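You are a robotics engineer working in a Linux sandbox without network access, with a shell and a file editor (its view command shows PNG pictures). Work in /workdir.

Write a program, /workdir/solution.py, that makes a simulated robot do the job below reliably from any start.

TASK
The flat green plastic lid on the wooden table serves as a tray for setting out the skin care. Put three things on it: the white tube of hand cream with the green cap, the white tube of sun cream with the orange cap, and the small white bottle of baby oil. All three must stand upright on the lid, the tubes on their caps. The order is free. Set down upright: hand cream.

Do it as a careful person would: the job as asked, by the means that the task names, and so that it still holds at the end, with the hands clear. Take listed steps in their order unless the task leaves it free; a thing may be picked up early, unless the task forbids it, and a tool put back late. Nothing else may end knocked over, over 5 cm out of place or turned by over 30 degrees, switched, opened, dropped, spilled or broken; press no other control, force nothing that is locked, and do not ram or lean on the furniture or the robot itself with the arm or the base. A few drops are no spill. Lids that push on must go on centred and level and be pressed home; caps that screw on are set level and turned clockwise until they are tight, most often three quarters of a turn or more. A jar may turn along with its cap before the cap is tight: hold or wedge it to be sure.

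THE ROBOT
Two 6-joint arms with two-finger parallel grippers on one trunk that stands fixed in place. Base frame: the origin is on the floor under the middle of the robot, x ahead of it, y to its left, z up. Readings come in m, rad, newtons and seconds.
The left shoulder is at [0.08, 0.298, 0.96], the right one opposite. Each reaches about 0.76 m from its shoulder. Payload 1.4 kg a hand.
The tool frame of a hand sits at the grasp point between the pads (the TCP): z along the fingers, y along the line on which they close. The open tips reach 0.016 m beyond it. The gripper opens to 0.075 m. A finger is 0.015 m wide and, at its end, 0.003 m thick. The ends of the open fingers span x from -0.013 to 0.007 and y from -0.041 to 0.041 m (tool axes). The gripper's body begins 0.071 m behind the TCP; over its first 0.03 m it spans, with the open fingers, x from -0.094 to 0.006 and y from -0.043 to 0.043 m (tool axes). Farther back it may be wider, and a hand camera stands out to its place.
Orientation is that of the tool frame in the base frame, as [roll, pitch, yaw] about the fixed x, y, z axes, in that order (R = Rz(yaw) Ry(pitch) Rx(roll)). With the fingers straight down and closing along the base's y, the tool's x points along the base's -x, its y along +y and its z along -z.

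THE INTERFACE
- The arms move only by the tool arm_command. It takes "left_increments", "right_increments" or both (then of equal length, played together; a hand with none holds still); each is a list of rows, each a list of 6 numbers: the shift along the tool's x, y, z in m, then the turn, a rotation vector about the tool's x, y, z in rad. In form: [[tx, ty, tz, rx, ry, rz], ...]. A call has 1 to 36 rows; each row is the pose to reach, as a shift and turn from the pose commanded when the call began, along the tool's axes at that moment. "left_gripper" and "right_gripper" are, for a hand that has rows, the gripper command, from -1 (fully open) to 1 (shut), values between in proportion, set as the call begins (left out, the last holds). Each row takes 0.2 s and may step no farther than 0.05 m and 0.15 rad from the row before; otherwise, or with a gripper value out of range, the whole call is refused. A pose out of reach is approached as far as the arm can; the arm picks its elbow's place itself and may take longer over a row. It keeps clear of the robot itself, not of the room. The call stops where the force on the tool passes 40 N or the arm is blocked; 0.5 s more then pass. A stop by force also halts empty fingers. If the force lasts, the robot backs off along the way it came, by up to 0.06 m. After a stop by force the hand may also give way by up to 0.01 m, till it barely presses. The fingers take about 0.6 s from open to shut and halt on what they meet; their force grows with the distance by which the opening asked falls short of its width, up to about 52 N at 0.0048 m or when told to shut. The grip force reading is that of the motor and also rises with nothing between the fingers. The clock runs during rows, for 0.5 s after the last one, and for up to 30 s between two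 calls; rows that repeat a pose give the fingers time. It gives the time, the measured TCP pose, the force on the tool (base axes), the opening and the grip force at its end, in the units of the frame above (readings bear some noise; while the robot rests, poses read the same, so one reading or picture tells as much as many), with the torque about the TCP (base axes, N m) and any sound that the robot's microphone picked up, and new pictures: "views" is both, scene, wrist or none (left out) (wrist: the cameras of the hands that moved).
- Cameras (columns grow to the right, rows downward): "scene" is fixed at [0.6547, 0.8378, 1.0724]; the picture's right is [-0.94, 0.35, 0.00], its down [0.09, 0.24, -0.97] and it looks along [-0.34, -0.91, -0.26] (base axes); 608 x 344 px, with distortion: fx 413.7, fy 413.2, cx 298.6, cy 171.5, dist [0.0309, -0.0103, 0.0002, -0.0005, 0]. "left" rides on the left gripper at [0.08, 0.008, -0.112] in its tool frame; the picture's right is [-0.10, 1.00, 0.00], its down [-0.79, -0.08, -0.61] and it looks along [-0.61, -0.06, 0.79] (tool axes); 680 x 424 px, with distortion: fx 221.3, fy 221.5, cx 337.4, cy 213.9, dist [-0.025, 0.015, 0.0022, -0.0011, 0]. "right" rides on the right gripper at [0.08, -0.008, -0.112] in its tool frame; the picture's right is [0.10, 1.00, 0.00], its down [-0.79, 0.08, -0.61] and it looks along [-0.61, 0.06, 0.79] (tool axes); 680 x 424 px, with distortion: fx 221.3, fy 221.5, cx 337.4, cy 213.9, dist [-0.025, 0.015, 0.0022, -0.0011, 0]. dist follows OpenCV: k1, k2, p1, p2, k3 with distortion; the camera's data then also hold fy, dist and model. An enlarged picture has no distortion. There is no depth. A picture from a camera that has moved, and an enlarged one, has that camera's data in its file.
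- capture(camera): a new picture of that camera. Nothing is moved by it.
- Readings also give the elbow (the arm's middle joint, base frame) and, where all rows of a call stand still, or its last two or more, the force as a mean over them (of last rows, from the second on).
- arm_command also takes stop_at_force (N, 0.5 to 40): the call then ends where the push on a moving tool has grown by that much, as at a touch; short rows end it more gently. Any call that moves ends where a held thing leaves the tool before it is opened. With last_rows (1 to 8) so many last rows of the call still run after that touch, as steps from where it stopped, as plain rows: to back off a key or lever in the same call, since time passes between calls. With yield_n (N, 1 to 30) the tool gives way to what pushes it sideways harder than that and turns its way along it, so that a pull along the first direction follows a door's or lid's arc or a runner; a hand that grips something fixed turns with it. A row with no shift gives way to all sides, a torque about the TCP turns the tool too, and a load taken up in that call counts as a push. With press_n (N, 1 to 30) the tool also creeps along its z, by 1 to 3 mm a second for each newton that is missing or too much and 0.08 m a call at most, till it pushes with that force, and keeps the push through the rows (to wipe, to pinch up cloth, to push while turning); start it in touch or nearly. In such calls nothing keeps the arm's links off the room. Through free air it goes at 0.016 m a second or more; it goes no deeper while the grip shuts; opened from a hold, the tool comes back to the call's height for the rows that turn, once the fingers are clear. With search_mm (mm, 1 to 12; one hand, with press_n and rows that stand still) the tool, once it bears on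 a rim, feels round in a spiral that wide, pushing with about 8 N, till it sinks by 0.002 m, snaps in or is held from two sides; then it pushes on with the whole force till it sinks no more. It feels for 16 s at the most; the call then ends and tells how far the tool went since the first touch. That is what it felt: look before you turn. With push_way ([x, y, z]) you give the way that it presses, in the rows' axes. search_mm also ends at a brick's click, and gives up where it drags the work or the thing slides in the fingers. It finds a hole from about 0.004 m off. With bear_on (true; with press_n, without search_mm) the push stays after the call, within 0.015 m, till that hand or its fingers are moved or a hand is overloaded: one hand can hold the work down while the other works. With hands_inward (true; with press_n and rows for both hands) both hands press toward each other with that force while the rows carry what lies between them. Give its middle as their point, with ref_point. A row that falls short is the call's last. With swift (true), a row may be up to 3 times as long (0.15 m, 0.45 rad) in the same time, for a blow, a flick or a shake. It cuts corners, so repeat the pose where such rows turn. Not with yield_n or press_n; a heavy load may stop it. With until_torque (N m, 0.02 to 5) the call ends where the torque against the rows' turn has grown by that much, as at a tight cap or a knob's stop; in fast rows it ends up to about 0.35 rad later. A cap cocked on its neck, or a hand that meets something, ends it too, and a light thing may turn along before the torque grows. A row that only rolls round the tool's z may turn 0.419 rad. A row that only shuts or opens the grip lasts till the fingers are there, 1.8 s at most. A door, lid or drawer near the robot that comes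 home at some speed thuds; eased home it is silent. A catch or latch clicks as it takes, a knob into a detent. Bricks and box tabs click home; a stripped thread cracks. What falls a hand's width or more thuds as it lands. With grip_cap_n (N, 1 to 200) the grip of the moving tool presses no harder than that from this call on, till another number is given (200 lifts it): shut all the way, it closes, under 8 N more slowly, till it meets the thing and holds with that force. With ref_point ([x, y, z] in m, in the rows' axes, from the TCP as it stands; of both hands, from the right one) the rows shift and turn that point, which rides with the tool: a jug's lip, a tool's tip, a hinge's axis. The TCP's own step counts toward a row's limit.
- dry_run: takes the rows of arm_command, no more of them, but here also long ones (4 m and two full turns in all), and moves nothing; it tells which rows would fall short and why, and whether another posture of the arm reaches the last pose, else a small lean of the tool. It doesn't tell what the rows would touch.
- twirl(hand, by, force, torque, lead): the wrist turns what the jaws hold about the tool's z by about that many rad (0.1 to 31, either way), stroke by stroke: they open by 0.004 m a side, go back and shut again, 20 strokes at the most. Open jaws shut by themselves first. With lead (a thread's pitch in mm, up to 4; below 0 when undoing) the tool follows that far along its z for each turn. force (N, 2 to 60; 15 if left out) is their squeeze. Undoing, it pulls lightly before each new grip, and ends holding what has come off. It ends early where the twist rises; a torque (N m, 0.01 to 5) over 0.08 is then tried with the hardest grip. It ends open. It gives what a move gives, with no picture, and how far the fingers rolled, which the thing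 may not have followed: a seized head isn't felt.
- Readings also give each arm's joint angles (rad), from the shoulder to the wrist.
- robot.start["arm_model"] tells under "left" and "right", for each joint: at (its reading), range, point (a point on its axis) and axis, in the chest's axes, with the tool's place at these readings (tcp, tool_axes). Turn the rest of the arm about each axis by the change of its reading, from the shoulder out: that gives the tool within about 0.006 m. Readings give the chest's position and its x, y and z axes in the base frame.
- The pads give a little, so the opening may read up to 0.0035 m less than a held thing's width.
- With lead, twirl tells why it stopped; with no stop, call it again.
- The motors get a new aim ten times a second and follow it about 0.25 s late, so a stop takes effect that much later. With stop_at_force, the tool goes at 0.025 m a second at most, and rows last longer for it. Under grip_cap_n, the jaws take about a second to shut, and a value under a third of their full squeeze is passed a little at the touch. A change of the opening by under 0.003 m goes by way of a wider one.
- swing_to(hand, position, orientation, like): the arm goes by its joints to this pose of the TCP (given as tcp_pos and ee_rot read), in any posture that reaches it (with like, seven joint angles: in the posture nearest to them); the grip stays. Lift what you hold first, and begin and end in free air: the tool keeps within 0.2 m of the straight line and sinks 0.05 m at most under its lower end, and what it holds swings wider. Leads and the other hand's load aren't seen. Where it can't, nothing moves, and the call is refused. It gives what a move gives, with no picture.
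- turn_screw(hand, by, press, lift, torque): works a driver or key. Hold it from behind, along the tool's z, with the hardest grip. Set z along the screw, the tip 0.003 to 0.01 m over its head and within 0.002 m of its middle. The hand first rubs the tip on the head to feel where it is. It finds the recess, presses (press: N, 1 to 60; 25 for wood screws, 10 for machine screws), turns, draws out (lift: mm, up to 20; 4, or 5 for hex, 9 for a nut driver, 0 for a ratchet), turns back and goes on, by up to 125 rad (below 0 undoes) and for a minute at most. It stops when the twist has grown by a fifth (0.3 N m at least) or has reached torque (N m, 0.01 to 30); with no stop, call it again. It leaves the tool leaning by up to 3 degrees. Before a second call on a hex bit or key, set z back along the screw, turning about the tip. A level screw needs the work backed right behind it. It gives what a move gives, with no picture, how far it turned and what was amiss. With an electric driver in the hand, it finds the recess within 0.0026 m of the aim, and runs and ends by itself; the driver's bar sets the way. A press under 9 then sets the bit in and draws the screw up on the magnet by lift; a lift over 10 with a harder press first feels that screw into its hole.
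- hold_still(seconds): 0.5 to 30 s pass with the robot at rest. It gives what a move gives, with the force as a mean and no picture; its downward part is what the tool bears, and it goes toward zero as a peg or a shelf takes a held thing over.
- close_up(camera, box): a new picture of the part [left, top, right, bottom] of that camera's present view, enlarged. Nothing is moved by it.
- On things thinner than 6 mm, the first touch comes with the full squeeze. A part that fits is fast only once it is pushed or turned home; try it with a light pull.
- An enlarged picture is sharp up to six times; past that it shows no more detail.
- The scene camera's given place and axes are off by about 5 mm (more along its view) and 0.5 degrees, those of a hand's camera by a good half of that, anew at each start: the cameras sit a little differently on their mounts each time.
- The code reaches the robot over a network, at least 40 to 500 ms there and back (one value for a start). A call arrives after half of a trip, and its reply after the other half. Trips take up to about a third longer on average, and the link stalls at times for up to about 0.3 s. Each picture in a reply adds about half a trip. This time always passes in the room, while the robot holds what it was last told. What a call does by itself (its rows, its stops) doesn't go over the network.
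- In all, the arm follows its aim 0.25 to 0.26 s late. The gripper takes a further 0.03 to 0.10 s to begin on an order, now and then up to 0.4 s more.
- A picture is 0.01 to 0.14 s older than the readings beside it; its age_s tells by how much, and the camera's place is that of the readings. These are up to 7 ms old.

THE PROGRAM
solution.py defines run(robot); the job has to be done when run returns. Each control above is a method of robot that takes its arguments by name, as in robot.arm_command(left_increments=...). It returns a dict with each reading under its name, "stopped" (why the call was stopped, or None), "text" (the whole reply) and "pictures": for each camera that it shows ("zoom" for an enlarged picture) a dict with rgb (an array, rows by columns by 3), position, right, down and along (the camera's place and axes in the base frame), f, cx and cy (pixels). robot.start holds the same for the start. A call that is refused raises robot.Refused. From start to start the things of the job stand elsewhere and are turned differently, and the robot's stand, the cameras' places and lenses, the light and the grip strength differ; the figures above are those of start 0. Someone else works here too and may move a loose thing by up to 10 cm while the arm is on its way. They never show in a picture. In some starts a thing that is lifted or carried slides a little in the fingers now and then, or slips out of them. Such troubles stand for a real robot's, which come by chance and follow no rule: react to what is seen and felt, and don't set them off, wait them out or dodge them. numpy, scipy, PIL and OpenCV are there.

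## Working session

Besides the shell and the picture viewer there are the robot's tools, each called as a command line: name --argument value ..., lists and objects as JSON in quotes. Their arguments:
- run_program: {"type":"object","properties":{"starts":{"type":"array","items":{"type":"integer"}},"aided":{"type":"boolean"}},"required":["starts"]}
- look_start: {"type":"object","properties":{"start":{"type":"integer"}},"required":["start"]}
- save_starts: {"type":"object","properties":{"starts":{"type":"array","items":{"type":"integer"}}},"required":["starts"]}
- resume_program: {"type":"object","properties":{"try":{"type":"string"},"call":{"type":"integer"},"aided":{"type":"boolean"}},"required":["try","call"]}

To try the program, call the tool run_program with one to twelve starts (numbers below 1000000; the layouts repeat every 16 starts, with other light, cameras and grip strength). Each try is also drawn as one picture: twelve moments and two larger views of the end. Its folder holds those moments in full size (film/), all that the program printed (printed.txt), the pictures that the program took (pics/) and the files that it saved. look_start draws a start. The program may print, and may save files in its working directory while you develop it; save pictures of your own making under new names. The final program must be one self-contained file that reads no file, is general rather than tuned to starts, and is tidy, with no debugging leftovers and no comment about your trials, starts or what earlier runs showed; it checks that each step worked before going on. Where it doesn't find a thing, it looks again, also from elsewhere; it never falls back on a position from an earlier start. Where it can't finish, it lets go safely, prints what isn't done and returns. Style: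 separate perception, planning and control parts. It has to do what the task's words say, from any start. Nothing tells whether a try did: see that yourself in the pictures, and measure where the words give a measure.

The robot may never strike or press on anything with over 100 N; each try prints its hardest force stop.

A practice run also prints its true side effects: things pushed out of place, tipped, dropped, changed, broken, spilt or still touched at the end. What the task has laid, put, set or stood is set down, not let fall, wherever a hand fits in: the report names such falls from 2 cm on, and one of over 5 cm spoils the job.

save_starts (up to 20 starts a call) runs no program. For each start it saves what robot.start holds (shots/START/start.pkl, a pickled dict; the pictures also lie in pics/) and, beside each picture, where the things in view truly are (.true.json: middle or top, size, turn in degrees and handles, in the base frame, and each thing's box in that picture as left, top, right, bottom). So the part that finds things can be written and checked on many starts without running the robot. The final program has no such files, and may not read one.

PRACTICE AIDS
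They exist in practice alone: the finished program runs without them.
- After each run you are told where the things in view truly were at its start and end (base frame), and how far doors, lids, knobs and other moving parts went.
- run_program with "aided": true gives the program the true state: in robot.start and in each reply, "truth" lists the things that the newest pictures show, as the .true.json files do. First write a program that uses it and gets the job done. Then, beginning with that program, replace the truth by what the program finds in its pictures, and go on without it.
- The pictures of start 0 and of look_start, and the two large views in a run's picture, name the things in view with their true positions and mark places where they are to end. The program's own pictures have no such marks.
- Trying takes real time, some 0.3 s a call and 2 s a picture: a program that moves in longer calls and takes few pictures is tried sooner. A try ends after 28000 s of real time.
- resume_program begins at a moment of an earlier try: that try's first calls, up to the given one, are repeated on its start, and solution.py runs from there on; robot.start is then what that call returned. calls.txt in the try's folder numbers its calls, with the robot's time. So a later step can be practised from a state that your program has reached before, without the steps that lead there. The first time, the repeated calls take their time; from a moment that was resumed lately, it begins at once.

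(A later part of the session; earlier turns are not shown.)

View /workdir/dev/ends.png

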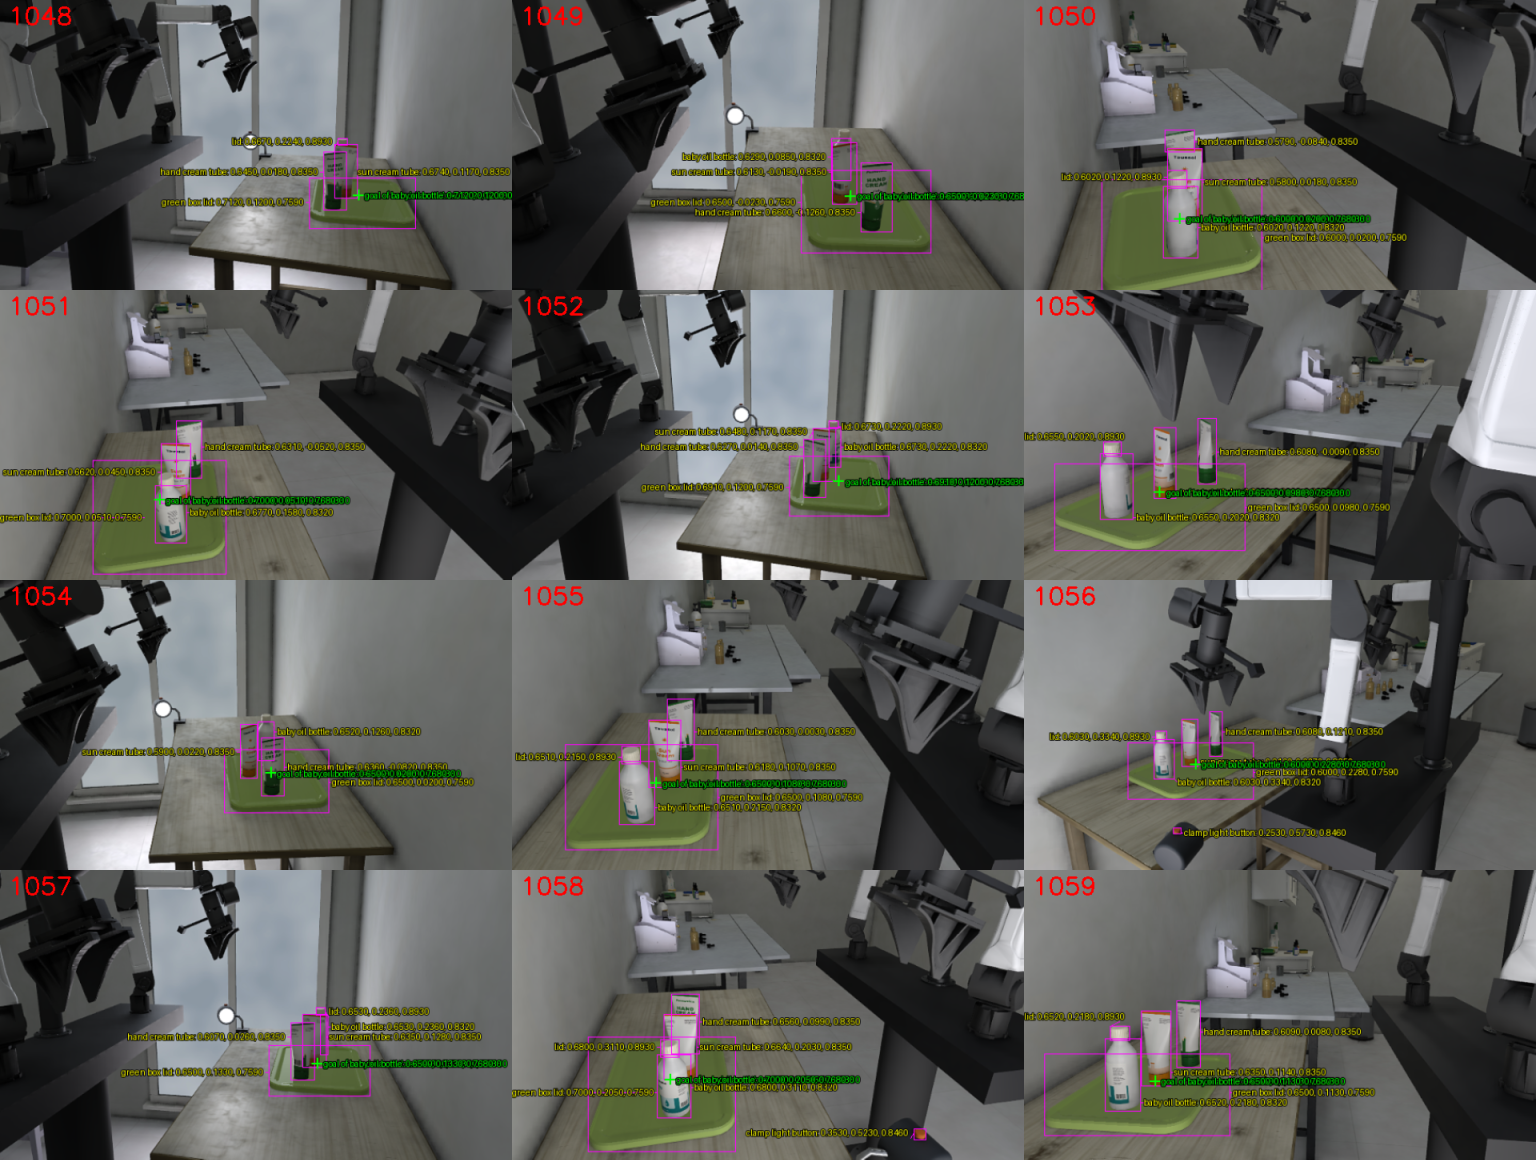

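View /workdir/runs/034_start1039/film.png

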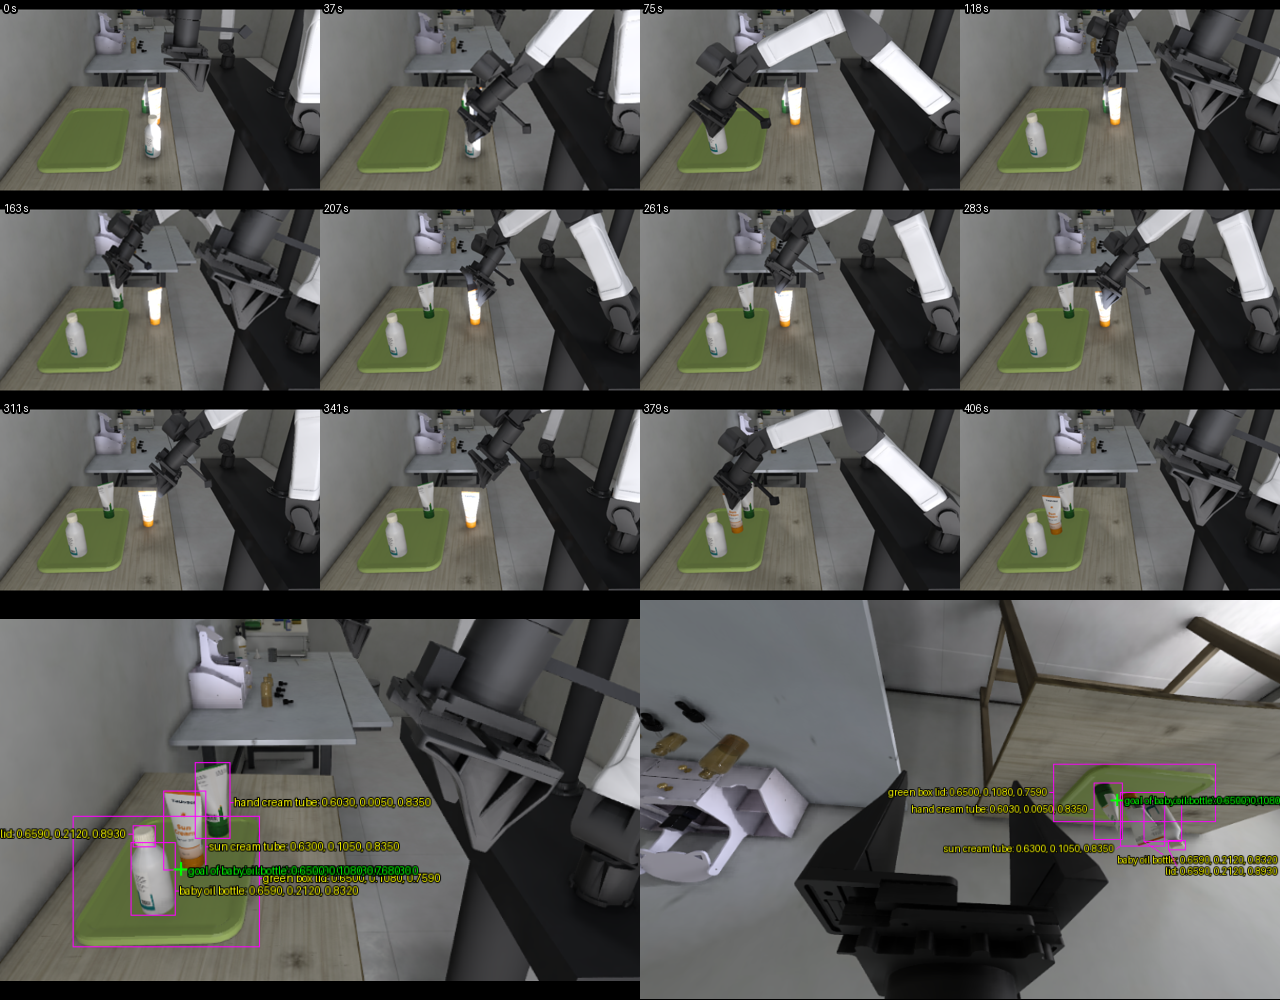

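View /workdir/runs/035_start1048/film.png

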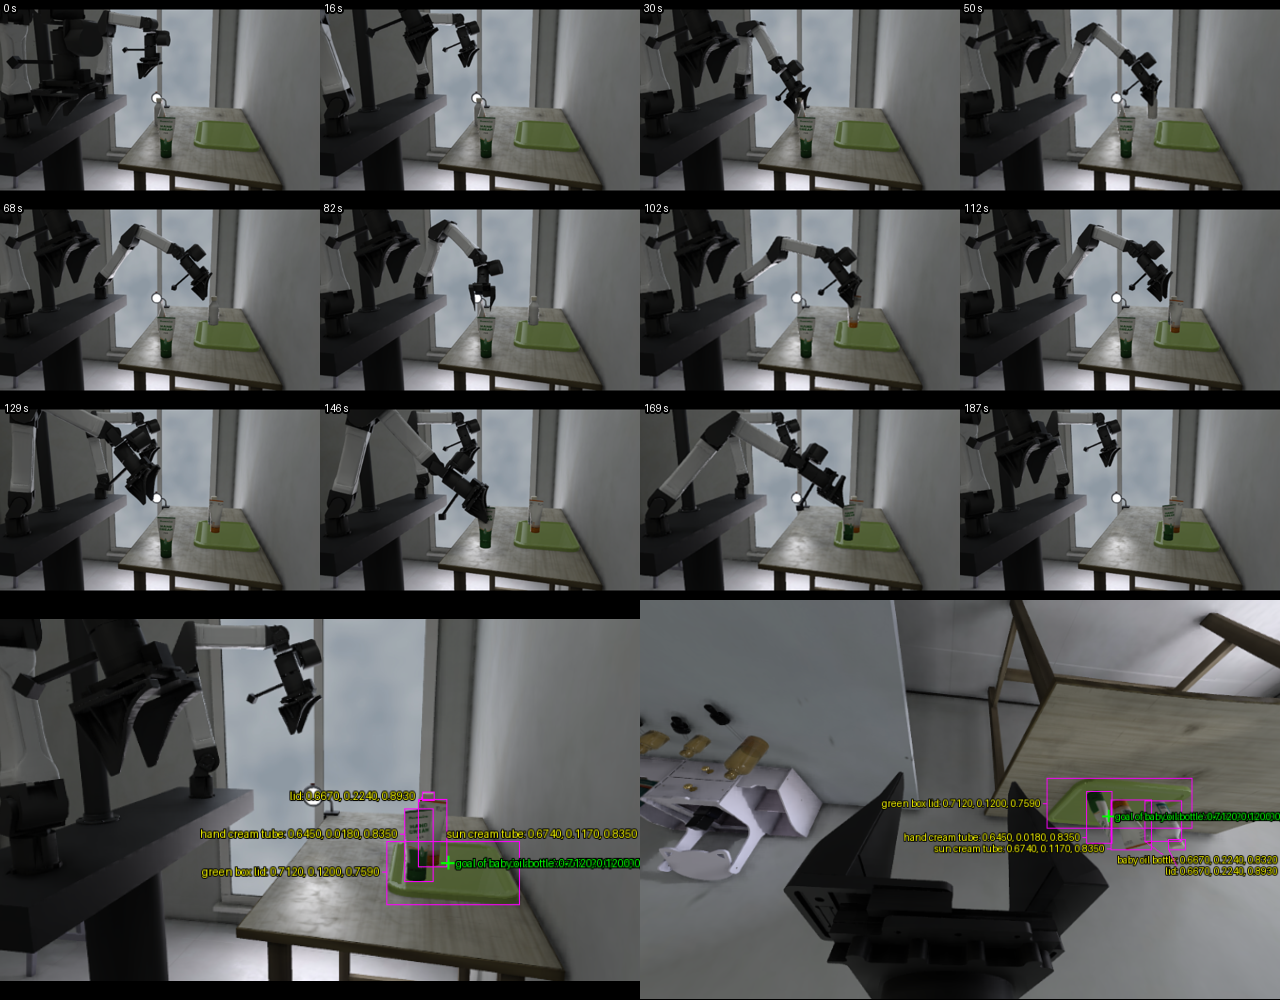

